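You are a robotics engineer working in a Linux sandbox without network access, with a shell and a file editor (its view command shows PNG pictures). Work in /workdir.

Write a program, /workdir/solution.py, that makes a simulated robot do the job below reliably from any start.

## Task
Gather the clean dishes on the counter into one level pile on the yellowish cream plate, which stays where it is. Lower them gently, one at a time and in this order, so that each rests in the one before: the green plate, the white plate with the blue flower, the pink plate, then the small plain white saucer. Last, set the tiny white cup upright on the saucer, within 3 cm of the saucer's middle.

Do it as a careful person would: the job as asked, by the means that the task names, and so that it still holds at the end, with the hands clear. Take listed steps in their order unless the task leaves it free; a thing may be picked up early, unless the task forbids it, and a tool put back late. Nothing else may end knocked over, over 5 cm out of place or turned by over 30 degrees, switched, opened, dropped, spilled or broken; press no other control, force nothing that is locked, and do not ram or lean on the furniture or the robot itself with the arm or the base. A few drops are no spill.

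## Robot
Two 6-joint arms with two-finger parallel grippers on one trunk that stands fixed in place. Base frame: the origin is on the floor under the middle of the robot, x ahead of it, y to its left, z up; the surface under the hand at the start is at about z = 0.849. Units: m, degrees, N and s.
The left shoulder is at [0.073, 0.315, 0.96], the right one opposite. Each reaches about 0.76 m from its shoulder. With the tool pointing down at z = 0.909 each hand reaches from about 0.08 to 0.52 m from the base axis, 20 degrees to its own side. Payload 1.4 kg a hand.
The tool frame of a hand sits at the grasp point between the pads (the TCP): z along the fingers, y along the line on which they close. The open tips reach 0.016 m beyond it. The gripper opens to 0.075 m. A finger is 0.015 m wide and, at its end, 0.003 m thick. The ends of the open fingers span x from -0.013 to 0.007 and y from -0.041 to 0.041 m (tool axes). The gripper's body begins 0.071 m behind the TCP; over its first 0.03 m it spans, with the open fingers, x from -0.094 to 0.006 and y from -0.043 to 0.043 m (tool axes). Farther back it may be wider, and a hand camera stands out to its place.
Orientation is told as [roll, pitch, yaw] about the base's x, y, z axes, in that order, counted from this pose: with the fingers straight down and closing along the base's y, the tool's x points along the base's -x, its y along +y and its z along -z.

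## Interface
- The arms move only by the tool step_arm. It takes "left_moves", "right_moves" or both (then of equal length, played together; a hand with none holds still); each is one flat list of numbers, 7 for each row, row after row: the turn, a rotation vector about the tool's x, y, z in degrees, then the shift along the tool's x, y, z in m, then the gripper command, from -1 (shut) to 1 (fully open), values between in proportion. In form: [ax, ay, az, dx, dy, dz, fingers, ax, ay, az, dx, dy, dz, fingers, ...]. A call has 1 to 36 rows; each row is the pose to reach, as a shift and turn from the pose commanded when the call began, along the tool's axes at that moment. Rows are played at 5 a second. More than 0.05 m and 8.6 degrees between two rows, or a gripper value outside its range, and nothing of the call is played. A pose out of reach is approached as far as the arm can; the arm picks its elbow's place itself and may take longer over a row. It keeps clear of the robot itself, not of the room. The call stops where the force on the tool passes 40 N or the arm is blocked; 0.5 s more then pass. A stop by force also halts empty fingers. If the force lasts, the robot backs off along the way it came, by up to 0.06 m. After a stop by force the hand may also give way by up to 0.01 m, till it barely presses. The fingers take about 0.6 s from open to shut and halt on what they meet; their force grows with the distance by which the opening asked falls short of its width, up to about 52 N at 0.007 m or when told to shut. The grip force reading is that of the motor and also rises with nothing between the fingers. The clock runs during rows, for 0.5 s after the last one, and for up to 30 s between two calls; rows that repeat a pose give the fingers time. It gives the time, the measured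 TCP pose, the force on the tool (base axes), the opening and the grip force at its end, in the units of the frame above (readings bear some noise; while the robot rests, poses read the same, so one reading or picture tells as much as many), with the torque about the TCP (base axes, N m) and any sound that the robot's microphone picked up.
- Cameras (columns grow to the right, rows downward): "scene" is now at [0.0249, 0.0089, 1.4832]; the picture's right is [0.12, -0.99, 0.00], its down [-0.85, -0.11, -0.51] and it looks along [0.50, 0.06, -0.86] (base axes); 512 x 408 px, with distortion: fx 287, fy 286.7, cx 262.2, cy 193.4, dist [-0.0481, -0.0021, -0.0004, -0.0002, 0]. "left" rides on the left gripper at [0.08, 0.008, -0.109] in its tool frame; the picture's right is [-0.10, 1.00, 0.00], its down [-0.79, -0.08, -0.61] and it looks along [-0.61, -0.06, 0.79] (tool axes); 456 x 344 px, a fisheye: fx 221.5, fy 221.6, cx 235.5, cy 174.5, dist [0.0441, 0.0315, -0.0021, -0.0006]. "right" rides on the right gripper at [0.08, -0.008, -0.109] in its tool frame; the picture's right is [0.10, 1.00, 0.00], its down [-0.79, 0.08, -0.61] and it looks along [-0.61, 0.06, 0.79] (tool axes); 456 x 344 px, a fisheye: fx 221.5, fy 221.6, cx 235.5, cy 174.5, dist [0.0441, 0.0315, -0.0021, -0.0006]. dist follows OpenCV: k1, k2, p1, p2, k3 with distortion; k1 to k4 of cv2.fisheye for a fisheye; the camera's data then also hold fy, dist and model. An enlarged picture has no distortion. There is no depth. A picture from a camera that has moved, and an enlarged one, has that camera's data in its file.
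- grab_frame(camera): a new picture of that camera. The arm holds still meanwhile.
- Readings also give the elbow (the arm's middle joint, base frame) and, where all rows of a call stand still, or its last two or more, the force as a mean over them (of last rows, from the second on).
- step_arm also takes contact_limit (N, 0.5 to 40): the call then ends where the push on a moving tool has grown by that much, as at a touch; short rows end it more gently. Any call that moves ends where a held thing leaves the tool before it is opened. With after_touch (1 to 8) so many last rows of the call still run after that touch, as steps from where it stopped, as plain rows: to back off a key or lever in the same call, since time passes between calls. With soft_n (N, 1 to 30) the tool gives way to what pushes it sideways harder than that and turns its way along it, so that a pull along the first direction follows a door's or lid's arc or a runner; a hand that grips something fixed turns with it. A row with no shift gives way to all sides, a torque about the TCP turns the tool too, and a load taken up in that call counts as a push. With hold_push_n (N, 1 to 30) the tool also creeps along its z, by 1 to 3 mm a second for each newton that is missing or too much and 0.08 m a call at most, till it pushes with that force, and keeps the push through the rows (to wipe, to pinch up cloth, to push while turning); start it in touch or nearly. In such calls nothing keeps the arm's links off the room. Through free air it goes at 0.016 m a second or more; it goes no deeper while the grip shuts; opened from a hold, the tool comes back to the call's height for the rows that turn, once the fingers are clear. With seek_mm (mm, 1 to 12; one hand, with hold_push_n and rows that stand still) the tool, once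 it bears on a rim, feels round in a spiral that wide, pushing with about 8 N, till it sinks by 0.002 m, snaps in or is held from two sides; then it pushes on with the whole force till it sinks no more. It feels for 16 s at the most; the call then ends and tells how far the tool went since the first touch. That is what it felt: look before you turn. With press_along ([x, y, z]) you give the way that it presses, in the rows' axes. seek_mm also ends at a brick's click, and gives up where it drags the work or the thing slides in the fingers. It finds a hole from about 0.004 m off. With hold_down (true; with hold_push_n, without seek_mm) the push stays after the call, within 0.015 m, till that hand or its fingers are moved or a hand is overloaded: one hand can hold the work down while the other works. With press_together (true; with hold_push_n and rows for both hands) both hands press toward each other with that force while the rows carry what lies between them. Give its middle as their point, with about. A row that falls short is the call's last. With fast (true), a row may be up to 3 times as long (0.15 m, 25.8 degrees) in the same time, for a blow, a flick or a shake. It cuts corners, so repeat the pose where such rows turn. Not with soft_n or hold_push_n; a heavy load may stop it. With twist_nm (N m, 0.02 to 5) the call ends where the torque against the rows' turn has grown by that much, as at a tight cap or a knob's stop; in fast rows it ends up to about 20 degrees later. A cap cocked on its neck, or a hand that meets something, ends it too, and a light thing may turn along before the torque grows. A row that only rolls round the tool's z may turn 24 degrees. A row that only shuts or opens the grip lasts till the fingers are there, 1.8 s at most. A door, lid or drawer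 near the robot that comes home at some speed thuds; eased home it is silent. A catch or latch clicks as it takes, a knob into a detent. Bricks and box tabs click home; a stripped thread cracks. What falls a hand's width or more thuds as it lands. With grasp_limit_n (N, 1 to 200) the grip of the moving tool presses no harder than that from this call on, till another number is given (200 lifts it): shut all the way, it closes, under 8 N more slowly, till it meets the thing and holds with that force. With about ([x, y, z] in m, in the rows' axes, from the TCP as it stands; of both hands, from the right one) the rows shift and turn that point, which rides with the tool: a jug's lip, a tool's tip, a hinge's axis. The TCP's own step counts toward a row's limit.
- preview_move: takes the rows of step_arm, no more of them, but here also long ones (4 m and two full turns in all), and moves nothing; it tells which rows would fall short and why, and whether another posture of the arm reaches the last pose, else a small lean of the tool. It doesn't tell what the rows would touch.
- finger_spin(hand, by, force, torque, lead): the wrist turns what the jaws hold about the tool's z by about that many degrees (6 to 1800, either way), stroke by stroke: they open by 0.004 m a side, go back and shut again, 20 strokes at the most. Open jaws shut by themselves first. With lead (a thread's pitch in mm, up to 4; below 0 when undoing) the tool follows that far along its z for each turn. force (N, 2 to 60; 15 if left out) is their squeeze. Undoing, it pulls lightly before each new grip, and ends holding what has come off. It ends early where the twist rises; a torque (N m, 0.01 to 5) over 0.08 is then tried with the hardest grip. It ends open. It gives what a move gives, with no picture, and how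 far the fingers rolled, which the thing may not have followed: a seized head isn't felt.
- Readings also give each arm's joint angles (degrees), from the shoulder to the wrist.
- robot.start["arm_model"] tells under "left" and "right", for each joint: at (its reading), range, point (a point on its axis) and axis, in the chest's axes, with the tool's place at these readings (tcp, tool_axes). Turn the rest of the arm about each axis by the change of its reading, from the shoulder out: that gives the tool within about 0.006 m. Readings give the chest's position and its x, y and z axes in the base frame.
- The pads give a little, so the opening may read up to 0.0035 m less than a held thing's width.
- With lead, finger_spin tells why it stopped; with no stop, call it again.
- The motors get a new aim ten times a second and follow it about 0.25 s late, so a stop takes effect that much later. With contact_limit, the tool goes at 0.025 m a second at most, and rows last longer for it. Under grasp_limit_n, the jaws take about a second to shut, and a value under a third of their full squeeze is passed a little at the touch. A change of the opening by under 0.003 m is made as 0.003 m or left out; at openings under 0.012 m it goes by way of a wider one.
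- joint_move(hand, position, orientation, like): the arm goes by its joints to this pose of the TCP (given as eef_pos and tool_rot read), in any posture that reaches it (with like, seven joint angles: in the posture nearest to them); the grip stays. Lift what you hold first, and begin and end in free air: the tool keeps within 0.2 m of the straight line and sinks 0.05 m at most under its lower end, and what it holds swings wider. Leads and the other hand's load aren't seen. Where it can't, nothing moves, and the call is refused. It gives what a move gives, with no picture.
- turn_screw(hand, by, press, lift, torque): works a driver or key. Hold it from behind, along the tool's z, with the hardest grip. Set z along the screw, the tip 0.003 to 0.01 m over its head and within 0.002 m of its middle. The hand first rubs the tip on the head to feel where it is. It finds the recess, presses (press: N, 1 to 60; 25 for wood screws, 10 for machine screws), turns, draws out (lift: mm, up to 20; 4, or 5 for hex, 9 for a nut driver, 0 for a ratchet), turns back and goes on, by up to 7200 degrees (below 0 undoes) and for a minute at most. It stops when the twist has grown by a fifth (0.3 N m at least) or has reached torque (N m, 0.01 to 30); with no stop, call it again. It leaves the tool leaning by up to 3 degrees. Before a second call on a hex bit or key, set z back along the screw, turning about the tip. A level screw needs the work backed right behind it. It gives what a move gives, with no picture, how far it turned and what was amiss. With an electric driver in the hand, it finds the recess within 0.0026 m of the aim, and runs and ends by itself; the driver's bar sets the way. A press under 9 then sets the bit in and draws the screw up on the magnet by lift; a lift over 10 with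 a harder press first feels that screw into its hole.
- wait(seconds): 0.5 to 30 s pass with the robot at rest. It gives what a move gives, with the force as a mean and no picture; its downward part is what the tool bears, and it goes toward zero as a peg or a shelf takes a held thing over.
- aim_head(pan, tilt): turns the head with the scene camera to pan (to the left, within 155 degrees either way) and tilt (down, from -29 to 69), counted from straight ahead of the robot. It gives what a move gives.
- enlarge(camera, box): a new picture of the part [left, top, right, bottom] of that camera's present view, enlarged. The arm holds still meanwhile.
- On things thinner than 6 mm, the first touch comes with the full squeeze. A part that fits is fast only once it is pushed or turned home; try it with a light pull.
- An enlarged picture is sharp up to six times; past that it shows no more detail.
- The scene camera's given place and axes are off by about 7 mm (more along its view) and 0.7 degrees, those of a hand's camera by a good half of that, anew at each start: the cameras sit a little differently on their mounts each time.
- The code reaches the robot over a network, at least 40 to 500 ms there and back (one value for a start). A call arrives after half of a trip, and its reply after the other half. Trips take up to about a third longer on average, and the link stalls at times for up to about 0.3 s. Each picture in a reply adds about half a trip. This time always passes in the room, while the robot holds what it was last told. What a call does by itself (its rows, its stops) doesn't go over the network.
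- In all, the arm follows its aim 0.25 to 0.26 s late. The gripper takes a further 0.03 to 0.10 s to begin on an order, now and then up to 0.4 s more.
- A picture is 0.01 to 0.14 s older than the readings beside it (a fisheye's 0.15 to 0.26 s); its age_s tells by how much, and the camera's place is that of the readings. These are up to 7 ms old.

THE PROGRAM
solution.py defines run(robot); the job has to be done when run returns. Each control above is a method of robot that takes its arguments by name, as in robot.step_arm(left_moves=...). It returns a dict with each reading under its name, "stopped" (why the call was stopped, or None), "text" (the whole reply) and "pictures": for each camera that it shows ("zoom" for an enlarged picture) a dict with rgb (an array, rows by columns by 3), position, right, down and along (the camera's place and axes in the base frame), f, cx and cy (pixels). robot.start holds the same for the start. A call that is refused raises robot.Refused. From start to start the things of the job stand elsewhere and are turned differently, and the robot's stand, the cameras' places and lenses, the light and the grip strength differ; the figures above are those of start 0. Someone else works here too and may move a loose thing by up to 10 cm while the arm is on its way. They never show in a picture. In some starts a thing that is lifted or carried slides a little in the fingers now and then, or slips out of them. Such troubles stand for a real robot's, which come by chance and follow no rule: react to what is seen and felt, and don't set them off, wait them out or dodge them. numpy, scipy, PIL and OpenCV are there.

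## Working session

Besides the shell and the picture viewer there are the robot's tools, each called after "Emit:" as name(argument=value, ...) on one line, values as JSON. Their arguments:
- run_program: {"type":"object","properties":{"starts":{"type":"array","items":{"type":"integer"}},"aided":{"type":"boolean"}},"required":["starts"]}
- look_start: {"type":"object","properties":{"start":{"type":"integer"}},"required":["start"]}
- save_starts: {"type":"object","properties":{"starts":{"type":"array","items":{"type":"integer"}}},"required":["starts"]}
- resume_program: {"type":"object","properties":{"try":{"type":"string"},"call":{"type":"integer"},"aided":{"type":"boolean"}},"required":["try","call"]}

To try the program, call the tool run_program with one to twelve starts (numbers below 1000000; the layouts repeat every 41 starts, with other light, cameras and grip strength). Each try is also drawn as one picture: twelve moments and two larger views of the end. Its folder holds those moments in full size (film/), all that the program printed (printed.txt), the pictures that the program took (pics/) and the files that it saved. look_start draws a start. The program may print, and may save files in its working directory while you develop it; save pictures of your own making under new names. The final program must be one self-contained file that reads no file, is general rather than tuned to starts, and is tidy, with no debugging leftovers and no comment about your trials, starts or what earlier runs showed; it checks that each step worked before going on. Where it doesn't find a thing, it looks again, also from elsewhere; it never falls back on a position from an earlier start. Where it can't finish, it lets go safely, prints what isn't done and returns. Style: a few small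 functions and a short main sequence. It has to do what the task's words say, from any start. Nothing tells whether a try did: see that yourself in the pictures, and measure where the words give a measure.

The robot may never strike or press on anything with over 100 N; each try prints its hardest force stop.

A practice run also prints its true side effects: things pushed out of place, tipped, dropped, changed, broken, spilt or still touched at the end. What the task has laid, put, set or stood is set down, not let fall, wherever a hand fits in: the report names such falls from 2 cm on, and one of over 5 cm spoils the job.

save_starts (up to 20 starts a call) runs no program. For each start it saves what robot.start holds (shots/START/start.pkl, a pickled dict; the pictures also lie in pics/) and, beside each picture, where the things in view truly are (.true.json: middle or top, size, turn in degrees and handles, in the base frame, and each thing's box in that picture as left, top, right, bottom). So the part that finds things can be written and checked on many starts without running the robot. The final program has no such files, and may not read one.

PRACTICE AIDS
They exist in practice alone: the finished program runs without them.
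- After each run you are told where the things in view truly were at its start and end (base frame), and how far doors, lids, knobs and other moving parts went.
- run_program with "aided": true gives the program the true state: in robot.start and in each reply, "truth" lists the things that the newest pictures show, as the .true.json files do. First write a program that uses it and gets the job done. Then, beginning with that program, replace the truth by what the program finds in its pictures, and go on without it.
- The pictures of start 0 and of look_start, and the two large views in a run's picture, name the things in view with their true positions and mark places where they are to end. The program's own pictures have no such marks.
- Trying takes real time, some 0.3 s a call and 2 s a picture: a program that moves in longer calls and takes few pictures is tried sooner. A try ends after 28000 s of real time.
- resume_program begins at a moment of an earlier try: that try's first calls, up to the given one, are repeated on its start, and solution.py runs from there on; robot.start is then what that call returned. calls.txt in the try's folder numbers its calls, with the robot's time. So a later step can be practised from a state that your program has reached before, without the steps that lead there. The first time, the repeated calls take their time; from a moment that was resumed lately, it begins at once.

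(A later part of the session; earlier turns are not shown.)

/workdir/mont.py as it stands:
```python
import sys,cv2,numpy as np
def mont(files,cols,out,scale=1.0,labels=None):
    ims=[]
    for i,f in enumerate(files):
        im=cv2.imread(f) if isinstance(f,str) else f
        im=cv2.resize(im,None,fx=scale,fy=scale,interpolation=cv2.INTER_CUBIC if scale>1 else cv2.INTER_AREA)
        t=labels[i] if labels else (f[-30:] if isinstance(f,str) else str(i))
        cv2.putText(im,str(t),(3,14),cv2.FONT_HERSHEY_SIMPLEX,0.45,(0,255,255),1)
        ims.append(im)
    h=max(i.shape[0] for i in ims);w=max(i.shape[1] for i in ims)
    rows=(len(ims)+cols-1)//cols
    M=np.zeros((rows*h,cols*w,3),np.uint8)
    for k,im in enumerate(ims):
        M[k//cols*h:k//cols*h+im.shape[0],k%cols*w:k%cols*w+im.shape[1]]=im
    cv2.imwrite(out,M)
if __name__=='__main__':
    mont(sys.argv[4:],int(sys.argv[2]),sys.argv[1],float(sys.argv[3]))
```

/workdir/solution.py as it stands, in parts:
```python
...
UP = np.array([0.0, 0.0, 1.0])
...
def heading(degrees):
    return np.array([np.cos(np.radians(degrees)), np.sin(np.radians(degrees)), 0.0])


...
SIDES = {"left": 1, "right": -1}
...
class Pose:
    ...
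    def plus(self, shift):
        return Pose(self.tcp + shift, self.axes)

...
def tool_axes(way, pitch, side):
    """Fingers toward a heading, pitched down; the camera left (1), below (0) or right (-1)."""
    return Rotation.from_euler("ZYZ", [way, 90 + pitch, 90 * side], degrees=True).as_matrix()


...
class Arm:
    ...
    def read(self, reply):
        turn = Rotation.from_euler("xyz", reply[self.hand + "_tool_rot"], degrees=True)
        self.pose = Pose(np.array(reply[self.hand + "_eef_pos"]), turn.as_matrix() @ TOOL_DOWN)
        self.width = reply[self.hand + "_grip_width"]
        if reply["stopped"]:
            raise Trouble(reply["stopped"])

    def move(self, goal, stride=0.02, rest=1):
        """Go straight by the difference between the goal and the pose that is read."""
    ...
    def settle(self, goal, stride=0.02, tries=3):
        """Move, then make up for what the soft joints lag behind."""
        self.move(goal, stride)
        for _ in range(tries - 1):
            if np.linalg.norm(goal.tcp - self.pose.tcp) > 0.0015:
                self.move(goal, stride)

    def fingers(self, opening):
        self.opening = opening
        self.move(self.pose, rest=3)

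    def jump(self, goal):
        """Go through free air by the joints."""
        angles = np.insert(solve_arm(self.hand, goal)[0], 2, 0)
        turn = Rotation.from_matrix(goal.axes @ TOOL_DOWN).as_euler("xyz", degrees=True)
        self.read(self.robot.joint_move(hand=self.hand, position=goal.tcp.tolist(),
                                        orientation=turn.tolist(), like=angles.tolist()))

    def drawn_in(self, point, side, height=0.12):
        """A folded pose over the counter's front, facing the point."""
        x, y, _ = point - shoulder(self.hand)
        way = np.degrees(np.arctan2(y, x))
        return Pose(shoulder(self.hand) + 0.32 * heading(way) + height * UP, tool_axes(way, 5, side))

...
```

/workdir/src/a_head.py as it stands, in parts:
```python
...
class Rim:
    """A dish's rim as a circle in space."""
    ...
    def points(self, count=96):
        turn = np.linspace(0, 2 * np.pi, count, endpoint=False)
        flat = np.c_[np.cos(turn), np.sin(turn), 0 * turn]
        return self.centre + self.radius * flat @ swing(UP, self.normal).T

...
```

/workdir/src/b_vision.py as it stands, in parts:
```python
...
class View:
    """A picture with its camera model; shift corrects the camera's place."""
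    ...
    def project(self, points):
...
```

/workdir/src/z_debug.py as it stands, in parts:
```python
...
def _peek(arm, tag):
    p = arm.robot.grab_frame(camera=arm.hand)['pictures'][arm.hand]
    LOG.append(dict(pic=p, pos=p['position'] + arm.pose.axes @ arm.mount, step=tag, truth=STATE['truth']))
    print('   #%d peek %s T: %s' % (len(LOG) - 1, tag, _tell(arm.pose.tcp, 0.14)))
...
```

```bash
cd /workdir && cat runs/005_start0/printed.txt
```

```text
mount [ 1.7 -4.3 -7.1] [array([ 2. , -4.3, -9.3]), array([ 0.7, -4. , -6. ])]
mount [-1.3  6.3 -1.7] [array([ 0.7,  4.7, -4.4]), array([-1. ,  6.7, -2. ])]
survey   [call 6, t 8]
   #0 fit r97 S at [496.6 -57.5 876.5] n [ 0.1 -0. ] d [-4.4  0.5  5. ] seen 0.95   T: mel 499 -57 861 t0
   #1 fit r97 S at [428.4 203.1 875.9] n [-0.   0.1] d [-3.6 -2.9  4.4] seen 0.92   T: mel 432 204 861 t0
   #2 fit r97 S at [414.5 531.3 880.3] n [-0.7  0.3] d [ -5.5 -10.7   8.8] seen 0.70   T: mel 425 537 861 t0
   #3 fit r97 S at [ 470.3 -285.6  883.5] n [-0.3 -0.9] d [-9.7  3.4 12. ] seen 0.67   T: mel 478 -288 861 t0
   #4 fit r71 S at [662.8 331.1 889.3] n [0.4 0.2] d [-18.2  -9.9  15.8] seen 1.00   T: lim 680 337 861 t0
   #5 fit r24 S at [660.9 129.4 888.1] n [0.7 0.2] d [-11.1  -4.6  16.1] seen 0.92   T: cus 675 131 861 t0
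   #6 fit r97 S at [428.2 203.  876.2] n [0.1 0.1] d [-3.1 -1.6  4.7] seen 0.94   T: mel 432 204 861 t0
plan green plate  [call 14, t 8]
    ('left', Pinch(way=15, pitch=27, side=-1), Pinch(way=-35, pitch=23, side=-1))
pick green plate  [call 14, t 8]
   #7 fit r97 H at [424.  539.1 864. ] n [ 1.7 -0.8] d [3.7 7.5 2. ] seen 1.00   T: mel 425 537 861 t0
      fingers 0.030 -> 0.0300 at [267.9 500.5 933.4]
      left at [297.  504.5 877.3] err [ 0.2 -0.2  0. ] pitch 28.4 w 0.0300
   #8 fit r97 H at [424.4 537.3 865. ] n [ 1.7 -0.6] d [ 0.4 -1.8  1. ] seen 0.82   T: mel 425 537 861 t0
      left at [297.5 502.2 877.9] err [ 0.3 -0.7 -0.4] pitch 28.8 w 0.0300
      left at [338.6 515.  872.5] err [-0.6  0.7  0.6] pitch 28.2 w 0.0300
   #9 peek before fingers T: mel 425 537 861 t0
      fingers 0.000 -> 0.0040 at [338.6 516.1 870.9]
   #10 peek after fingers T: mel 427 540 862 t1
carry green plate  [call 32, t 31]
      left at [338.2 516.5 919. ] err [-0.4  0.4 -1.3] pitch 29.2 w 0.0040
      left at [356.8 258.4 921.3] err [1.6 0.6 1. ] pitch 29.0 w 0.0040
lower green plate  [call 37, t 40]
   #11 fit r97 S at [421.2 201.1 931.1] n [1.  1.2] d [-6.9 -1.9 11.8] seen 0.74   T: mel 428 203 913 t2 | mel 432 204 861 t0
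      left at [363.4 260.6 911.9] err [-0.2 -0.3 -1.6] pitch 35.3 w 0.0040
   #12 fit r97 S at [430.6 203.8 908.8] n [ 6.6 -4.1] d [ 2.6  1.1 -3.1] seen 0.90   T: mel 433 205 893 t8 | mel 432 204 861 t0
      left at [360.2 260.3 897. ] err [-0.7  0.5 -0.6] pitch 33.6 w 0.0040
   #13 fit r97 S at [427.3 201.4 897.1] n [ 5.1 -3.3] d [-0.1 -2.   0.6] seen 0.86   T: mel 431 203 881 t6 | mel 432 204 861 t0
      left at [361.9 261.7 889.9] err [ 0.8 -0.2  0.9] pitch 33.0 w 0.0040
   #14 fit r97 S at [424.8 201.9 894.7] n [ 3.7 -2.4] d [-4.1 -0.8  3.8] seen 0.73   T: mel 432 204 875 t5 | mel 432 204 861 t0
let_go green plate  [call 47, t 48]
   #15 peek before fingers T: mel 432 204 875 t5 | mel 432 204 861 t0
      fingers 0.020 -> 0.0200 at [361.8 260.8 889.7]
   #16 peek after fingers T: mel 431 206 871 t3 | mel 433 203 861 t0
      fingers 0.075 -> 0.0747 at [ 380.1  282.6 1082.2]
   #17 fit r97 S at [416.5 211.7 887.9] n [ 1.9 -1.9] d [-11.7   8.7   6.7] seen 0.65   T: mel 424 214 868 t4 | mel 433 203 861 t0
plan white plate  [call 57, t 60]
    ('right', Pinch(way=25, pitch=27, side=-1), Pinch(way=60, pitch=23, side=-1))
pick white plate  [call 57, t 60]
   #18 fit r97 H at [495.9 -50.1 886.1] n [-0.9 -3.6] d [-2.7 -1.   3.9] seen 0.99   T: mel 499 -57 861 t0
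      fingers 0.030 -> 0.0300 at [ 360.3 -123.8  932.8]
      right at [ 376.7 -105.2  891.8] err [0.7 1.2 1.1] pitch 24.3 w 0.0300
   #19 fit r97 H at [493.1 -50.9 885.2] n [-0.8 -3.6] d [-2.8 -0.8 -0.9] seen 0.88   T: mel 499 -57 861 t0
      right at [ 373.1 -106.3  891.1] err [-0.1  0.9  1.3] pitch 24.4 w 0.0300
      right at [413.  -88.5 886.3] err [ 0.1 -0.  -0. ] pitch 25.0 w 0.0300
   #20 peek before fingers T: mel 499 -57 861 t0
      fingers 0.000 -> 0.0025 at [412.4 -88.7 883.3]
   #21 peek after fingers T: mel 501 -56 862 t1
carry white plate  [call 76, t 80]
      right at [411.5 -89.  930.7] err [-0.9 -0.3 -1.2] pitch 26.4 w 0.0025
      right at [374.2 132.9 931.3] err [ 1.1  0.  -0.6] pitch 29.4 w 0.0025
lower white plate  [call 80, t 88]
   #22 fit r97 S at [425.6 203.3 911.8] n [1.2 6.2] d [  9.1  -8.4 -19.1] seen 0.82   T: mel 429 203 896 t6 | mel 424 214 868 t4 | mel 433 203 861 t0
      right at [365.2 141.7 945.7] err [-0.3  0.6 -0.1] pitch 29.8 w 0.0025
   #23 fit r97 S at [416.2 212.3 923.9] n [3.2 5.6] d [ 0.1  0.1 -1.3] seen 0.85   T: mel 419 212 909 t6 | mel 424 214 868 t4 | mel 433 203 861 t0
      right at [365.9 142.3 930.3] err [0.5 1.3 0.3] pitch 29.0 w 0.0025
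   #24 fit r97 S at [416.6 213.2 911.2] n [2.9 4.7] d [-0.6  0.1  1.5] seen 0.88   T: mel 420 214 895 t5 | mel 424 214 868 t4 | mel 433 203 861 t0
      right at [366.5 141.4 921. ] err [0.6 0.4 0.4] pitch 29.2 w 0.0025
   #25 fit r97 S at [416.  212.5 902. ] n [3.  4.9] d [-1.2  0.3  0.4] seen 0.88   T: mel 420 213 886 t6 | mel 424 214 868 t4 | mel 433 203 861 t0
let_go white plate  [call 89, t 97]
   #26 peek before fingers T: mel 420 213 886 t5 | mel 424 214 868 t4 | mel 433 203 861 t0
      fingers 0.020 -> 0.0205 at [365.7 142.  921. ]
   #27 peek after fingers T: mel 419 210 879 t7 | mel 425 213 868 t4 | mel 433 203 861 t0
      fingers 0.075 -> 0.0750 at [ 243.8  -37.  1081.9]
   #28 fit r97 S at [415.5 199.5 890.6] n [4.4 0.6] d [ -1.  -12.2  -2.3] seen 0.98   T: mel 419 201 874 t4 | mel 426 209 867 t3 | mel 433 203 861 t0
plan pink plate  [call 99, t 109]
    ('left', Pinch(way=-50, pitch=27, side=-1), Pinch(way=-40, pitch=23, side=-1))
pick pink plate  [call 99, t 109]
   #29 fit r97 H at [ 476.4 -288.2  871.3] n [0.3 0.5] d [-1.6 -0.5  7. ] seen 0.78   T: mel 478 -288 861 t0
      fingers 0.030 -> 0.0297 at [ 379.6 -174.1  935.9]
      left at [ 391.6 -187.   881.2] err [ 0.1 -0.1  0.5] pitch 26.5 w 0.0297
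   #30 fit r97 H at [ 482.3 -288.4  871.9] n [1.  0.2] d [ 5.9 -0.1  0.7] seen 0.73   T: mel 478 -288 861 t0
      left at [ 398.1 -187.3  883.3] err [ 0.6 -0.2  1.1] pitch 26.9 w 0.0297
      left at [ 426.3 -221.7  878. ] err [ 0.8 -1.1  1.2] pitch 27.1 w 0.0297
   #31 peek before fingers T: mel 478 -288 861 t0
      fingers 0.000 -> 0.0025 at [ 425.  -220.8  874.8]
   #32 peek after fingers T: mel 480 -288 861 t1
carry pink plate  [call 116, t 128]
      left at [ 422.6 -218.   930.7] err [-2.4  2.8 -3.9] pitch 28.9 w 0.0025
      left at [347.3 260.8 936.2] err [-0.2  0.1  1.6] pitch 29.1 w 0.0025
lower pink plate  [call 121, t 141]
   #33 fit r97 S at [413.5 199.1 941.7] n [-0.  -0.8] d [-2.  -0.4  8.1] seen 0.69   T: mel 420 201 925 t1 | mel 419 201 874 t4 | mel 426 209 867 t3 | mel 433 203 861 t0
      left at [349.2 260.6 931.4] err [ 0.1 -0.6 -0.3] pitch 34.7 w 0.0025
   #34 fit r97 S at [412.7 199.9 930.8] n [ 5.8 -2.9] d [-2.7  1.2  2.7] seen 0.69   T: mel 420 202 910 t7 | mel 419 201 874 t4 | mel 426 209 867 t3 | mel 433 203 861 t0
      left at [353.1 261.2 911.2] err [ 0.9  0.8 -0.7] pitch 34.5 w 0.0025
   #35 fit r97 S at [419.  199.2 908.2] n [ 4.  -6.3] d [ 2.5 -1.3 -2.5] seen 0.68   T: mel 425 203 890 t7 | mel 419 201 874 t4 | mel 426 209 867 t3 | mel 433 203 861 t0
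      left at [349.9 261.9 903.7] err [ 0.6  0.6 -0.8] pitch 33.3 w 0.0025
   #36 fit r97 S at [414.5 199.7 904.4] n [ 4.5 -1.7] d [-1.9 -0.8  1.6] seen 0.69   T: mel 422 202 885 t6 | mel 419 201 874 t4 | mel 426 209 867 t3 | mel 433 203 861 t0
let_go pink plate  [call 131, t 149]
   #37 peek before fingers T: mel 422 202 885 t6 | mel 419 201 874 t4 | mel 426 209 867 t3 | mel 433 203 861 t0
      fingers 0.020 -> 0.0205 at [350.4 261.1 905.2]
   #38 peek after fingers T: mel 421 203 881 t5 | mel 420 202 874 t4 | mel 426 209 867 t3 | mel 433 203 861 t0
      fingers 0.075 -> 0.0747 at [ 380.   286.4 1081.5]
   #39 fit r97 S at [410.3 204.7 899.1] n [ 5.2 -2.8] d [-5.2  5.2  3.5] seen 0.74   T: mel 417 209 880 t5 | mel 420 204 874 t4 | mel 426 209 867 t3 | mel 433 203 861 t0
plan saucer  [call 141, t 160]
    ('left', Pinch(way=0, pitch=33, side=-1), Pinch(way=-50, pitch=30, side=-1))
pick saucer  [call 141, t 160]
   #40 fit r71 H at [676.7 334.8 868.7] n [ 1.  -0.5] d [-3.2  1.3 -1. ] seen 1.00   T: lim 680 337 861 t0
      fingers 0.030 -> 0.0297 at [557.5 339.4 933.4]
      left at [570.2 334.8 878.9] err [-0.6  0.1  0.1] pitch 33.8 w 0.0297
   #41 fit r71 H at [678.3 335.2 867.7] n [ 1.  -0.4] d [ 1.6  0.4 -1. ] seen 0.77   T: lim 680 337 861 t0
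      left at [574.4 335.6 878.2] err [2.  0.4 0.4] pitch 33.8 w 0.0297
      left at [613.6 335.2 872.2] err [-0.4  0.   0.1] pitch 34.1 w 0.0297
   #42 peek before fingers T: lim 680 337 861 t0
      fingers 0.000 -> 0.0035 at [614.3 335.  873.2]
   #43 peek after fingers T: lim 682 338 864 t3
carry saucer  [call 159, t 180]
      left at [613.6 336.3 935.9] err [-0.7  1.3 -1.8] pitch 34.9 w 0.0035
      left at [367.  258.2 937.9] err [-2.  -0.9  0.2] pitch 34.7 w 0.0030
lower saucer  [call 164, t 190]
   #44 fit r71 S at [399.5 199.  952.2] n [6.  0.4] d [-10.8  -5.6  12.1] seen 0.94   T: lim 410 204 925 t6 | mel 417 209 880 t5 | mel 420 204 874 t4 | mel 426 209 867 t3 | mel 433 203 861 t0
      left at [380.4 265.1 924.8] err [1.6 0.1 1.1] pitch 35.9 w 0.0025
   #45 fit r71 S at [413.4 203.7 935.2] n [ 3.9 -3.2] d [ 1.6 -1.  -1.1] seen 0.91   T: lim 424 209 908 t5 | mel 417 209 880 t5 | mel 420 204 874 t4 | mel 426 209 867 t3 | mel 433 203 861 t0
      left at [377.8 265.7 906.7] err [ 0.2 -0.5 -1.2] pitch 35.9 w 0.0025
   #46 fit r71 S at [410.2 202.8 917. ] n [ 2.9 -4. ] d [ 0.  -1.1  0.2] seen 0.89   T: lim 421 208 890 t5 | mel 417 209 880 t5 | mel 420 204 874 t4 | mel 426 209 867 t3 | mel 433 203 861 t0
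      left at [378.6 265.7 900.5] err [ 0.8 -1.8  0.8] pitch 35.3 w 0.0025
   #47 fit r71 S at [411.5 202.1 911.9] n [ 2.8 -2.9] d [ 0.5 -0.9  0.1] seen 0.86   T: lim 422 207 885 t4 | mel 420 208 879 t4 | mel 420 204 874 t4 | mel 426 209 867 t3 | mel 433 203 861 t0
let_go saucer  [call 174, t 199]
   #48 peek before fingers T: lim 422 207 885 t4 | mel 420 208 879 t4 | mel 420 204 874 t4 | mel 426 209 867 t3 | mel 433 203 861 t0
      fingers 0.020 -> 0.0203 at [379.4 264.5 902.9]
   #49 peek after fingers T: lim 422 207 884 t4 | mel 420 208 879 t4 | mel 421 204 873 t4 | mel 426 209 867 t3 | mel 433 203 861 t0
      fingers 0.075 -> 0.0750 at [ 380.   295.3 1080.1]
   #50 fit r71 S at [396.6 221.3 910.6] n [ 4.3 -2.5] d [-13.7  16.6   6.5] seen 0.96   T: lim 406 227 884 t5 | mel 404 228 879 t5 | mel 406 223 873 t4 | mel 411 226 867 t3 | mel 418 220 861 t0
plan cup  [call 184, t 210]
    ('left', Pinch(way=-20, pitch=55, side=1), Pinch(way=-20, pitch=57, side=1))
pick cup  [call 184, t 210]
   #51 fit r24 H at [676.4 131.1 872.7] n [0.3 0.5] d [ 0.8 -0.   0.9] seen 0.93   T: cus 675 131 861 t0
      fingers 0.022 -> 0.0220 at [618.4 154.5 932.5]
      left at [639.8 144.5 905.3] err [ 2.1 -1.1  0.1] pitch 54.8 w 0.0220
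   #52 fit r24 H at [676.8 130.  872.3] n [0.3 0.5] d [ 0.3 -1.1 -0.4] seen 0.83   T: cus 675 131 861 t0
      left at [638.6 144.5 903.7] err [ 0.6  0.1 -1.1] pitch 54.9 w 0.0220
      left at [658.7 137.1 876.5] err [1.4 0.  1.2] pitch 54.8 w 0.0220
   #53 peek before fingers T: cus 675 131 861 t0
      fingers 0.000 -> 0.0035 at [658.4 136.8 876.6]
   #54 peek after fingers T: cus 680 128 865 t9
carry cup  [call 201, t 230]
      left at [657.5 137.3 934.2] err [-0.9  0.5 -6.1] pitch 55.6 w 0.0035
      left at [373.3 232.  939. ] err [-2.4  0.4 -1.3] pitch 57.4 w 0.0035
lower_cup cup  [call 206, t 240]
   #55 fit r24 H at [394.7 221.9 938.7] n [-5.9 -2.6] d [-2.6 -1.5 -0.6] seen 0.62   T: cus 394 221 928 t7 | lim 406 227 884 t5 | mel 404 228 879 t5 | mel 406 223 873 t4 | mel 411 226 867 t3 | mel 418 220 861 t0
   #56 fit r71 H at [408.5 227.3 893.4] n [ 4.4 -2.1] d [  8.8   4.5 -12.4] seen 0.75   T: cus 394 221 928 t7 | lim 406 227 884 t5 | mel 404 228 879 t5 | mel 406 223 873 t4 | mel 411 226 867 t3 | mel 418 220 861 t0
      left at [387.9 236.3 922. ] err [-1.4 -0.1 -0.4] pitch 66.7 w 0.0035
   #57 fit r24 H at [410.1 224.7 916.5] n [ 4.2 -1.6] d [ 1.2 -1.6 -1.4] seen 0.65   T: cus 407 226 907 t4 | lim 406 227 884 t5 | mel 404 228 879 t5 | mel 406 223 873 t4 | mel 411 226 867 t3 | mel 418 220 861 t0
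   #58 fit r71 H at [408.9 226.7 893.2] n [ 4.6 -2. ] d [ 0.4 -0.6 -0.2] seen 0.81   T: cus 407 226 907 t4 | lim 406 227 884 t5 | mel 404 228 879 t5 | mel 406 223 873 t4 | mel 411 226 867 t3 | mel 418 220 861 t0
      left at [386.9 238.7 903.3] err [-0.2  0.6 -0.7] pitch 67.7 w 0.0032
let_go cup  [call 214, t 246]
   #59 peek before fingers T: cus 406 229 888 t5 | lim 406 227 884 t5 | mel 404 228 879 t5 | mel 406 223 873 t4 | mel 411 226 867 t3 | mel 418 220 861 t0
      fingers 0.020 -> 0.0203 at [387.7 238.4 903.3]
   #60 peek after fingers T: cus 406 229 887 t5 | lim 406 227 884 t5 | mel 405 228 879 t5 | mel 406 223 873 t4 | mel 411 226 867 t3 | mel 418 220 861 t0
      fingers 0.075 -> 0.0745 at [ 375.7  245.8 1081.5]
   #61 fit r24 S at [398.3 224.4 911.9] n [ 4.2 -2.5] d [ 1.7  3.1 -3.7] seen 0.84   T: cus 406 229 887 t5 | lim 406 227 884 t5 | mel 405 228 879 t5 | mel 406 223 873 t4 | mel 411 226 867 t3 | mel 418 220 861 t0
```

View /workdir/runs/005_start0/film.png

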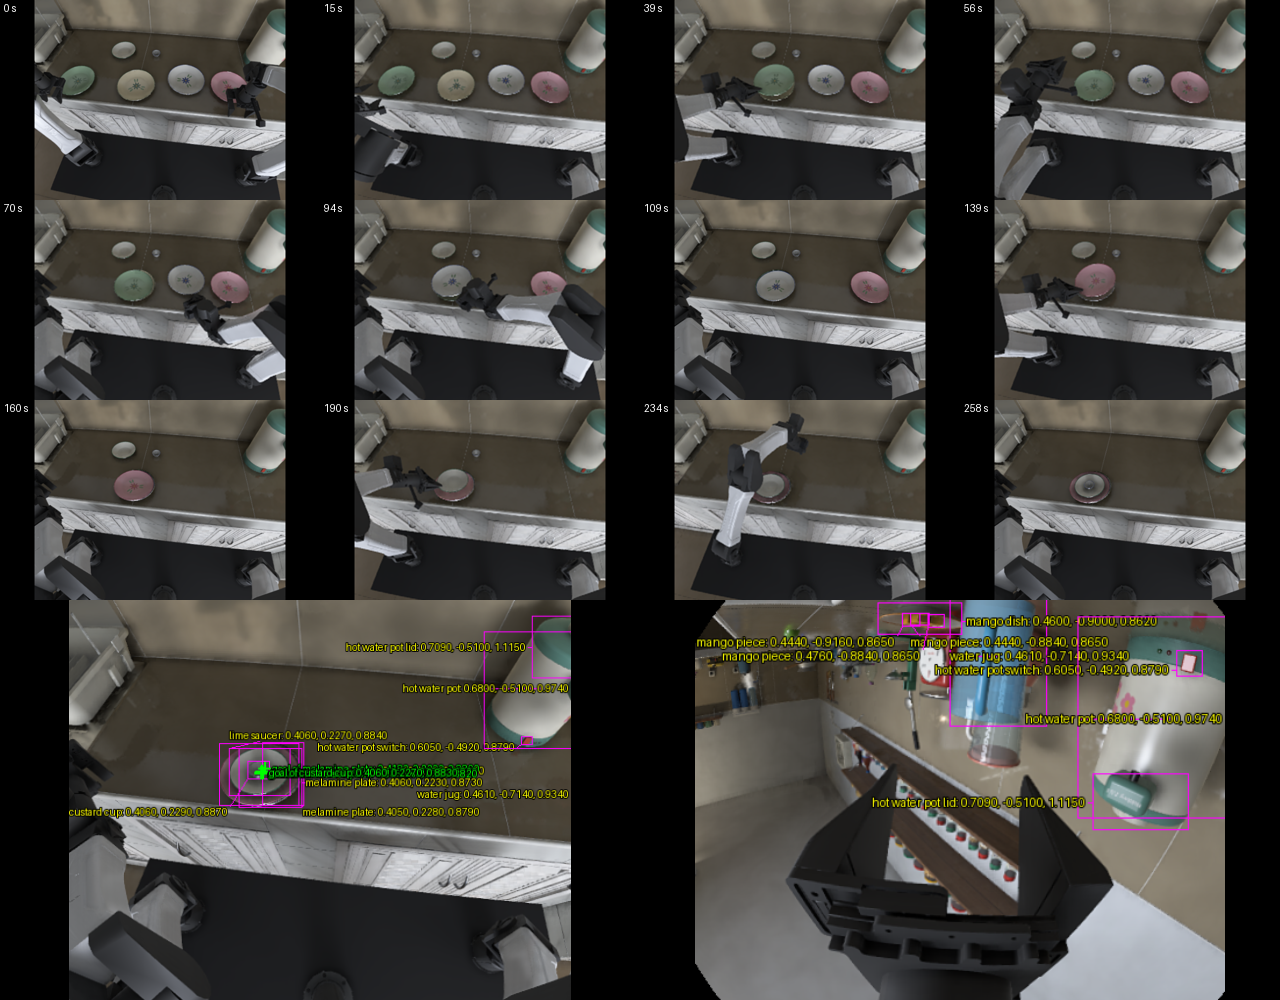

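```bash
cd /workdir
sed -n 40,52p runs/005_start0/calls.txt | cut -c1-220
```

```text
40 43.1 s step_arm
41 43.3 s enlarge
42 44.8 s step_arm
43 45.9 s step_arm
44 46.0 s enlarge
45 47.4 s step_arm
46 48.5 s step_arm
47 48.6 s enlarge
48 48.9 s grab_frame
49 50.6 s step_arm
50 50.7 s grab_frame
51 53.6 s step_arm
52 55.3 s step_arm
```

```bash
cd /workdir && cat > src/x_exp.py <<'E'

def _rows(arm, steps):
    rows = []
    for goal, opening in steps:
        shift = arm.pose.axes.T @ (goal.tcp - arm.pose.tcp)
        turn = Rotation.from_matrix(arm.pose.axes.T @ goal.axes).as_rotvec(degrees=True)
        rows += [float(v) for v in (*turn, *shift, opening / 0.0375 - 1)]
    arm.opening = opening
    arm.read(arm.robot.step_arm(**{arm.hand + "_moves": rows}))

def _run(robot):
    hand = [h for h in SIDES if robot.start[h + '_grip_width'] < 0.01][0]
    arm = Arm(robot, hand)
    z = arm.pose.axes[:, 2]
    way = np.degrees(np.arctan2(z[1], z[0])); side = np.sign(arm.pose.axes[2, 1])
    tip0 = arm.pose.tcp + 0.016 * z - side * arm.pose.axes[:, 1] * arm.width / 2
    axes0 = arm.pose.axes
    def at(back, up, pitch, opening):
        axes = Rotation.from_rotvec(pitch * np.cross(UP, heading(way)), degrees=True).as_matrix() @ axes0
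        tip = tip0 - back * heading(way) / 1000 + up * UP / 1000
        return Pose(tip - 0.016 * axes[:, 2] + side * axes[:, 1] * opening / 2000, axes), opening / 1000
    def show(tag):
        z = arm.pose.axes[:, 2]
        tip = arm.pose.tcp + 0.016 * z - side * arm.pose.axes[:, 1] * arm.width / 2 - tip0
        print(tag, 'tip back %.1f up %.1f pitch %.1f w %.1f' % (-tip @ heading(way) * 1000, tip[2] * 1000, -np.degrees(np.arcsin(z[2])), arm.width * 1000))
        _peek(arm, '')
    show('start')
    for group in EXP:
        _rows(arm, [at(*s) for s in group]); show(str(group[-1]))
E
cat > exp.sh <<'E'
#!/bin/bash
cd /workdir; cat src/[a-e]_*.py src/z_debug.py src/x_exp.py > solution.py; echo "EXP = $1" >> solution.py; python3 -m py_compile solution.py
E
chmod +x exp.sh
./exp.sh "[[(0,-4,0,12)]*2, [(0,-5,5,16),(1,-5,10,21),(2,-5,15,26),(3,-4,20,30)], [(8,-2,20,30)], [(13,0,20,30)], [(18,2,20,30)], [(23,4,20,30)], [(28,6,20,30)], [(38,10,20,30)]]"
```

```text
(no output)
```

Emit:
resume_program(try="runs/005_start0", call=46, aided=true)

```text
start 0: the program ran to its end; ended at 58 s after 17 calls; force stops 0; side effects: none; picture: runs/006_start0/film.png
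truly, at the start (base frame, m): melamine plate middle [0.425, 0.537, 0.861], turned 153.0 degrees; melamine plate middle [0.432, 0.204, 0.861], turned 114.0 degrees; melamine plate middle [0.499, -0.057, 0.861], turned -173.0 degrees; melamine plate middle [0.478, -0.288, 0.861], turned 1.0 degrees; lime saucer middle [0.68, 0.337, 0.861], turned 51.0 degrees; custard cup middle [0.675, 0.131, 0.861], turned -172.0 degrees; hot water pot switch middle [0.605, -0.492, 0.879], turned to -10.0 degrees (shut -10.0, open 10.0)
truly, at the end (base frame, m): melamine plate middle [0.43, 0.21, 0.867], turned 100.0 degrees; melamine plate middle [0.433, 0.203, 0.861], turned 114.0 degrees; melamine plate middle [0.499, -0.057, 0.861], turned -173.0 degrees; melamine plate middle [0.478, -0.288, 0.861], turned 1.0 degrees; lime saucer middle [0.68, 0.337, 0.861], turned 51.0 degrees; custard cup middle [0.675, 0.131, 0.861], turned -172.0 degrees; water jug middle [0.461, -0.714, 0.934], turned 140.0 degrees; hot water pot switch middle [0.605, -0.492, 0.879], turned to -10.0 degrees (shut -10.0, open 10.0); mango piece middle [0.444, -0.884, 0.865], turned -90.0 degrees; mango piece middle [0.476, -0.884, 0.865], turned -76.0 degrees; mango dish middle [0.46, -0.9, 0.862], turned -90.0 degrees; hot water pot middle [0.68, -0.51, 0.974], turned -90.0 degrees; mango piece middle [0.444, -0.916, 0.865], turned -83.0 degrees; hot water pot lid middle [0.709, -0.51, 1.115], turned to -0.0 degrees (shut 0.0, open 80.0)
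truly, parts that move: hot water pot switch turns from -10 (shut) to 10 (open) degrees: -10 at the start, -10 to -10 on the way, -10 at the end; hot water pot lid turns from 0 (shut) to 80 (open) degrees: -0 at the start, -0 to -0 on the way, -0 at the end
start tip back 0.0 up 0.0 pitch 33.0 w 4.0
   #0 peek  T: mel 432 204 875 t5 | mel 432 204 861 t0
(0, -4, 0, 12) tip back 0.8 up -2.8 pitch 32.9 w 12.0
   #1 peek  T: mel 433 205 873 t4 | mel 432 204 861 t0
(3, -4, 20, 30) tip back 4.0 up -3.4 pitch 52.1 w 30.2
   #2 peek  T: mel 435 203 874 t5 | mel 433 203 861 t0
(8, -2, 20, 30) tip back 6.8 up -4.1 pitch 53.2 w 30.2
   #3 peek  T: mel 433 204 873 t5 | mel 433 203 861 t0
(13, 0, 20, 30) tip back 11.9 up 1.8 pitch 53.2 w 30.2
   #4 peek  T: mel 430 207 875 t7 | mel 433 203 861 t0
(18, 2, 20, 30) tip back 16.6 up 2.2 pitch 53.1 w 30.2
   #5 peek  T: mel 431 208 872 t5 | mel 433 203 861 t0
(23, 4, 20, 30) tip back 23.6 up 3.7 pitch 52.9 w 30.2
   #6 peek  T: mel 430 210 867 t2 | mel 433 203 861 t0
(28, 6, 20, 30) tip back 26.0 up 8.1 pitch 52.4 w 30.2
   #7 peek  T: mel 430 210 867 t2 | mel 433 203 861 t0
(38, 10, 20, 30) tip back 37.7 up 9.8 pitch 53.3 w 30.2
   #8 peek  T: mel 430 210 867 t2 | mel 433 203 861 t0
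```

```bash
cd /workdir && cat > showl.py <<'E'
import sys,pickle,cv2,numpy as np
sys.path.insert(0,'/workdir')
from mont import mont
src=open('src/a_head.py').read()+open('src/b_vision.py').read()
exec(src)
def load(run):
    L=pickle.load(open(run+'/log.pkl','rb'))
    for e in L: e['pic']['rgb']=cv2.imdecode(e['pic']['png'],1)
    return L
def draw(e,size=420,marks=True):
    v=View(e['pic']); v.position=np.array(e['pos'])
    im=e['pic']['rgb'][...,::-1].copy(); s=size/max(im.shape[:2])
    im=cv2.resize(im,None,fx=s,fy=s,interpolation=cv2.INTER_CUBIC if s>1 else cv2.INTER_AREA)
    if marks:
      for key,col in (('guess',(255,0,0)),('out',(0,0,255))):
        if key in e:
            for p in v.project(Rim(*e[key]).points(48)): cv2.circle(im,tuple(int(q) for q in (p+.5)*s-.5),1,col,-1)
    return im
if __name__=='__main__':
    L=load(sys.argv[1]); ids=eval(sys.argv[2]); size=int(sys.argv[3]) if len(sys.argv)>3 else 420; cols=int(sys.argv[4]) if len(sys.argv)>4 else 3
    mont([draw(L[i],size) for i in ids],cols,'v/log.png',1,['#%d %s %.2f'%(i,L[i]['step'],L[i].get('seen',0)) for i in ids])
E
python3 showl.py runs/006_start0 "range(9)" 456; python3 -c "
import pickle
L=pickle.load(open('runs/006_start0/log.pkl','rb'))
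for e in L: print([(t['centre'],t['size'],t['tilt']) for t in e['truth'] if 'plate' in t['name']][:2])
print(L[0]['truth'][0])"
```

```text
[([0.432, 0.204, 0.875], [0.2, 0.19, 0.023], 5), ([0.432, 0.204, 0.861], [0.2, 0.19, 0.023], 0)]
[([0.433, 0.205, 0.873], [0.2, 0.19, 0.023], 4), ([0.432, 0.204, 0.861], [0.2, 0.19, 0.023], 0)]
[([0.435, 0.203, 0.874], [0.2, 0.19, 0.023], 5), ([0.433, 0.203, 0.861], [0.2, 0.19, 0.023], 0)]
[([0.433, 0.204, 0.873], [0.2, 0.19, 0.023], 5), ([0.433, 0.203, 0.861], [0.2, 0.19, 0.023], 0)]
[([0.43, 0.207, 0.875], [0.2, 0.19, 0.023], 7), ([0.433, 0.203, 0.861], [0.2, 0.19, 0.023], 0)]
[([0.431, 0.208, 0.872], [0.2, 0.19, 0.023], 5), ([0.433, 0.203, 0.861], [0.2, 0.19, 0.023], 0)]
[([0.43, 0.21, 0.867], [0.2, 0.19, 0.023], 2), ([0.433, 0.203, 0.861], [0.2, 0.19, 0.023], 0)]
[([0.43, 0.21, 0.867], [0.2, 0.19, 0.023], 2), ([0.433, 0.203, 0.861], [0.2, 0.19, 0.023], 0)]
[([0.43, 0.21, 0.867], [0.2, 0.19, 0.023], 2), ([0.433, 0.203, 0.861], [0.2, 0.19, 0.023], 0)]
{'name': 'melamine plate', 'centre': [0.432, 0.204, 0.875], 'size': [0.2, 0.19, 0.023], 'yaw': 100.0, 'tilt': 5, 'foot_top_z': [0.851, 0.899]}
```

View /workdir/v/log.png

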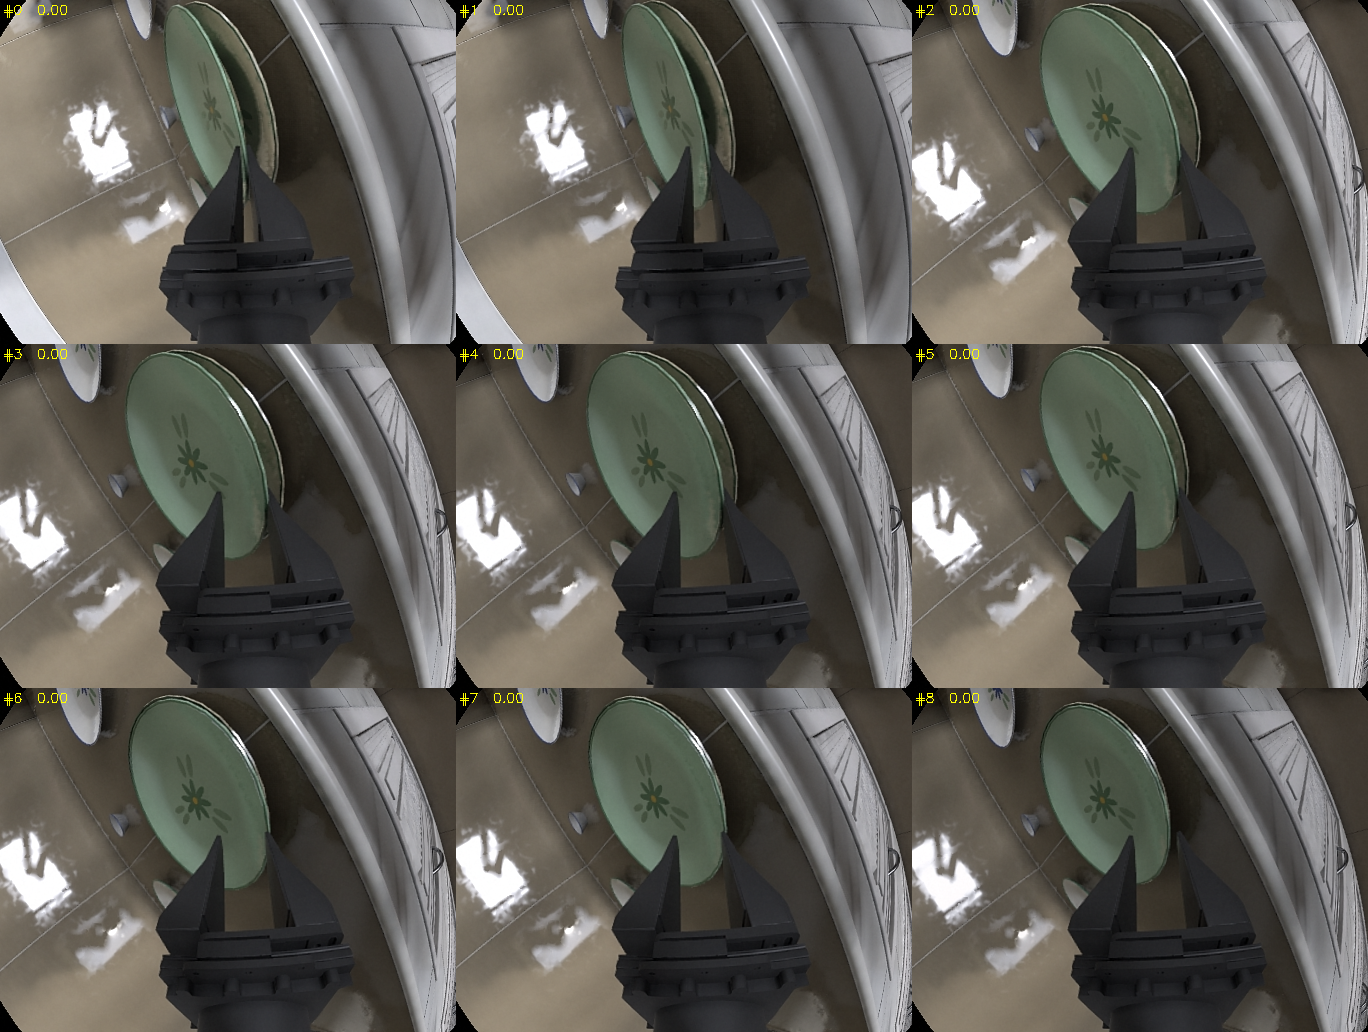

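```bash
cd /workdir && ./exp.sh "[[(0,-4,0,12)]*2+[(0,-6,6,17),(1,-7,12,23),(2,-7,18,29),(3,-7,24,35),(4,-7,30,40)], [(9,-6,30,40)], [(14,-4,30,40)], [(19,-2,30,40)], [(24,0,30,40)], [(38,8,30,40)]]"; python3 -c "
import json
for t in json.load(open('shots/0/pics/000_scene.true.json'))['things'] if isinstance(json.load(open('shots/0/pics/000_scene.true.json')),dict) else json.load(open('shots/0/pics/000_scene.true.json')): print(t)"
```

```text
{'name': 'melamine plate', 'centre': [0.425, 0.537, 0.861], 'size': [0.2, 0.19, 0.023], 'yaw': 153.0, 'tilt': 0, 'foot_top_z': [0.849, 0.872], 'box': [52, 134, 123, 194]}
{'name': 'melamine plate', 'centre': [0.432, 0.204, 0.861], 'size': [0.2, 0.19, 0.023], 'yaw': 114.0, 'tilt': 0, 'foot_top_z': [0.849, 0.872], 'box': [168, 141, 245, 205]}
{'name': 'melamine plate', 'centre': [0.499, -0.057, 0.861], 'size': [0.2, 0.19, 0.023], 'yaw': -173.0, 'tilt': 0, 'foot_top_z': [0.849, 0.872], 'box': [271, 132, 347, 192]}
{'name': 'melamine plate', 'centre': [0.478, -0.288, 0.861], 'size': [0.2, 0.19, 0.023], 'yaw': 1.0, 'tilt': 0, 'foot_top_z': [0.849, 0.872], 'box': [360, 145, 434, 210]}
{'name': 'lime saucer', 'centre': [0.68, 0.337, 0.861], 'size': [0.15, 0.146, 0.025], 'yaw': 51.0, 'tilt': 0, 'foot_top_z': [0.849, 0.874], 'box': [157, 85, 207, 119]}
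{'name': 'custard cup', 'centre': [0.675, 0.131, 0.861], 'size': [0.052, 0.052, 0.023], 'yaw': -172.0, 'tilt': 0, 'foot_top_z': [0.849, 0.873], 'box': [240, 102, 257, 117]}
{'name': 'hot water pot switch', 'centre': [0.605, -0.492, 0.879], 'handles': [[0.601, -0.492, 0.88]], 'moves': 'turns', 'axis': [0.0, -1.0, 0.0], 'pivot': [0.606, -0.492, 0.879], 'now': -10.0, 'shut_open': [-10.0, 10.0]}
```

Emit:
resume_program(try="runs/005_start0", call=46, aided=true)

```text
start 0: the program ran to its end; ended at 56 s after 13 calls; force stops 0; side effects: none; picture: runs/007_start0/film.png
truly, at the start (base frame, m): melamine plate middle [0.425, 0.537, 0.861], turned 153.0 degrees; melamine plate middle [0.432, 0.204, 0.861], turned 114.0 degrees; melamine plate middle [0.499, -0.057, 0.861], turned -173.0 degrees; melamine plate middle [0.478, -0.288, 0.861], turned 1.0 degrees; lime saucer middle [0.68, 0.337, 0.861], turned 51.0 degrees; custard cup middle [0.675, 0.131, 0.861], turned -172.0 degrees; hot water pot switch middle [0.605, -0.492, 0.879], turned to -10.0 degrees (shut -10.0, open 10.0)
truly, at the end (base frame, m): melamine plate middle [0.437, 0.203, 0.866], turned 99.0 degrees; melamine plate middle [0.437, 0.2, 0.861], turned 113.0 degrees; melamine plate middle [0.499, -0.057, 0.861], turned -173.0 degrees; melamine plate middle [0.478, -0.288, 0.861], turned 1.0 degrees; lime saucer middle [0.68, 0.337, 0.861], turned 51.0 degrees; custard cup middle [0.675, 0.131, 0.861], turned -172.0 degrees; water jug middle [0.461, -0.714, 0.934], turned 140.0 degrees; hot water pot switch middle [0.605, -0.492, 0.879], turned to -10.0 degrees (shut -10.0, open 10.0); mango piece middle [0.444, -0.884, 0.865], turned -90.0 degrees; mango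 piece middle [0.476, -0.884, 0.865], turned -76.0 degrees; mango dish middle [0.46, -0.9, 0.862], turned -90.0 degrees; hot water pot middle [0.68, -0.51, 0.974], turned -90.0 degrees; mango piece middle [0.444, -0.916, 0.865], turned -83.0 degrees; hot water pot lid middle [0.709, -0.51, 1.115], turned to -0.0 degrees (shut 0.0, open 80.0)
truly, parts that move: hot water pot switch turns from -10 (shut) to 10 (open) degrees: -10 at the start, -10 to -10 on the way, -10 at the end; hot water pot lid turns from 0 (shut) to 80 (open) degrees: -0 at the start, -0 to -0 on the way, -0 at the end
start tip back 0.0 up 0.0 pitch 33.0 w 4.0
   #0 peek  T: mel 432 204 875 t5 | mel 432 204 861 t0
(4, -7, 30, 40) tip back 7.2 up -5.5 pitch 62.4 w 40.5
   #1 peek  T: mel 436 201 872 t4 | mel 436 200 861 t0
(9, -6, 30, 40) tip back 7.6 up -5.3 pitch 63.0 w 40.5
   #2 peek  T: mel 436 201 872 t4 | mel 436 200 861 t0
(14, -4, 30, 40) tip back 10.2 up -5.0 pitch 63.0 w 40.5
   #3 peek  T: mel 437 203 870 t3 | mel 437 200 861 t0
(19, -2, 30, 40) tip back 17.7 up 0.6 pitch 62.5 w 40.3
   #4 peek  T: mel 437 203 866 t1 | mel 437 200 861 t0
(24, 0, 30, 40) tip back 24.7 up -1.3 pitch 62.9 w 40.3
   #5 peek  T: mel 437 203 866 t1 | mel 437 200 861 t0
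(38, 8, 30, 40) tip back 38.1 up 7.8 pitch 63.2 w 40.3
   #6 peek  T: mel 437 203 866 t1 | mel 437 200 861 t0
```

```bash
cd /workdir && sed -n 52,58p runs/005_start0/calls.txt && cat > /tmp/x2.py <<'E'

def _run(robot):
    arm = Arm(robot, 'left')
    top = np.array([0.424, 0.214, 0.856]); goal = np.array([0.433, 0.203, 0.856])
    axes = tool_axes(-15, 65, 1)
    at = lambda p: Pose(p - 0.016 * axes[:, 2], axes)
    arm.fingers(0.0)
    arm.jump(arm.drawn_in(top, 1))
    arm.jump(at(top + 0.07 * UP))
    arm.settle(at(top + 0.02 * UP)); _peek(arm, '')
    arm.move(at(top - 0.015 * UP), 0.004); print(arm.pose.tcp + 0.016 * axes[:, 2]); _peek(arm, '')
    for k in range(4):
        arm.move(arm.pose.plus((goal - top) / 2), 0.004); print(arm.pose.tcp + 0.016 * axes[:, 2]); _peek(arm, '')
    arm.move(arm.pose.plus(0.06 * UP)); _peek(arm, '')
E
cat src/[a-e]_*.py src/z_debug.py /tmp/x2.py > solution.py
```

```text
52 55.3 s step_arm
53 56.4 s joint_move
54 58.3 s step_arm
55 59.7 s joint_move
56 59.8 s grab_frame
57 60.0 s enlarge
58 62.5 s joint_move
```

Emit:
resume_program(try="runs/005_start0", call=55, aided=true)

```text
start 0: the program ran to its end; ended at 80 s after 21 calls; force stops 0; side effects: none; picture: runs/008_start0/film.png
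truly, at the start (base frame, m): melamine plate middle [0.425, 0.537, 0.861], turned 153.0 degrees; melamine plate middle [0.432, 0.204, 0.861], turned 114.0 degrees; melamine plate middle [0.499, -0.057, 0.861], turned -173.0 degrees; melamine plate middle [0.478, -0.288, 0.861], turned 1.0 degrees; lime saucer middle [0.68, 0.337, 0.861], turned 51.0 degrees; custard cup middle [0.675, 0.131, 0.861], turned -172.0 degrees; hot water pot switch middle [0.605, -0.492, 0.879], turned to -10.0 degrees (shut -10.0, open 10.0)
truly, at the end (base frame, m): melamine plate middle [0.454, 0.2, 0.866], turned 103.0 degrees; melamine plate middle [0.449, 0.199, 0.861], turned 114.0 degrees; melamine plate middle [0.499, -0.057, 0.861], turned -173.0 degrees; melamine plate middle [0.478, -0.288, 0.861], turned 1.0 degrees; lime saucer middle [0.68, 0.337, 0.861], turned 51.0 degrees; custard cup middle [0.675, 0.131, 0.861], turned -172.0 degrees; water jug middle [0.461, -0.714, 0.934], turned 140.0 degrees; hot water pot switch middle [0.605, -0.492, 0.879], turned to -10.0 degrees (shut -10.0, open 10.0); mango piece middle [0.444, -0.884, 0.865], turned -90.0 degrees; mango piece middle [0.476, -0.884, 0.865], turned -76.0 degrees; mango dish middle [0.46, -0.9, 0.862], turned -90.0 degrees; hot water pot middle [0.68, -0.51, 0.974], turned -90.0 degrees; mango piece middle [0.444, -0.916, 0.865], turned -83.0 degrees; hot water pot lid middle [0.709, -0.51, 1.115], turned to -0.0 degrees (shut 0.0, open 80.0)
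truly, parts that move: hot water pot switch turns from -10 (shut) to 10 (open) degrees: -10 at the start, -10 to -10 on the way, -10 at the end; hot water pot lid turns from 0 (shut) to 80 (open) degrees: -0 at the start, -0 to -0 on the way, -0 at the end
   #0 peek before fingers T: 
      fingers 0.000 -> 0.0000 at [ 265.5  545.2 1031.7]
   #1 peek after fingers T: 
      left at [416.7 215.6 888.3] err [-0.8 -0.2 -2.2] pitch 65.1 w 0.0000
   #2 peek  T: mel 424 214 868 t4 | mel 433 203 861 t0
[0.436  0.2097 0.8574]
   #3 peek  T: mel 437 208 867 t2 | mel 433 203 861 t0
[0.4384 0.2077 0.8569]
   #4 peek  T: mel 440 207 867 t2 | mel 434 203 861 t0
[0.4433 0.2052 0.8568]
   #5 peek  T: mel 444 206 867 t2 | mel 439 203 861 t0
[0.4482 0.2019 0.857 ]
   #6 peek  T: mel 449 204 867 t2 | mel 443 202 861 t0
[0.4536 0.1984 0.857 ]
   #7 peek  T: mel 455 201 867 t2 | mel 449 199 861 t0
   #8 peek  T: mel 454 200 866 t2 | mel 449 199 861 t0
```

```bash
cd /workdir && python3 showl.py runs/005_start0 "[1,2,3,11,14,17,25,36,39,44,47,50]" 450 3
```

```text
(no output)
```

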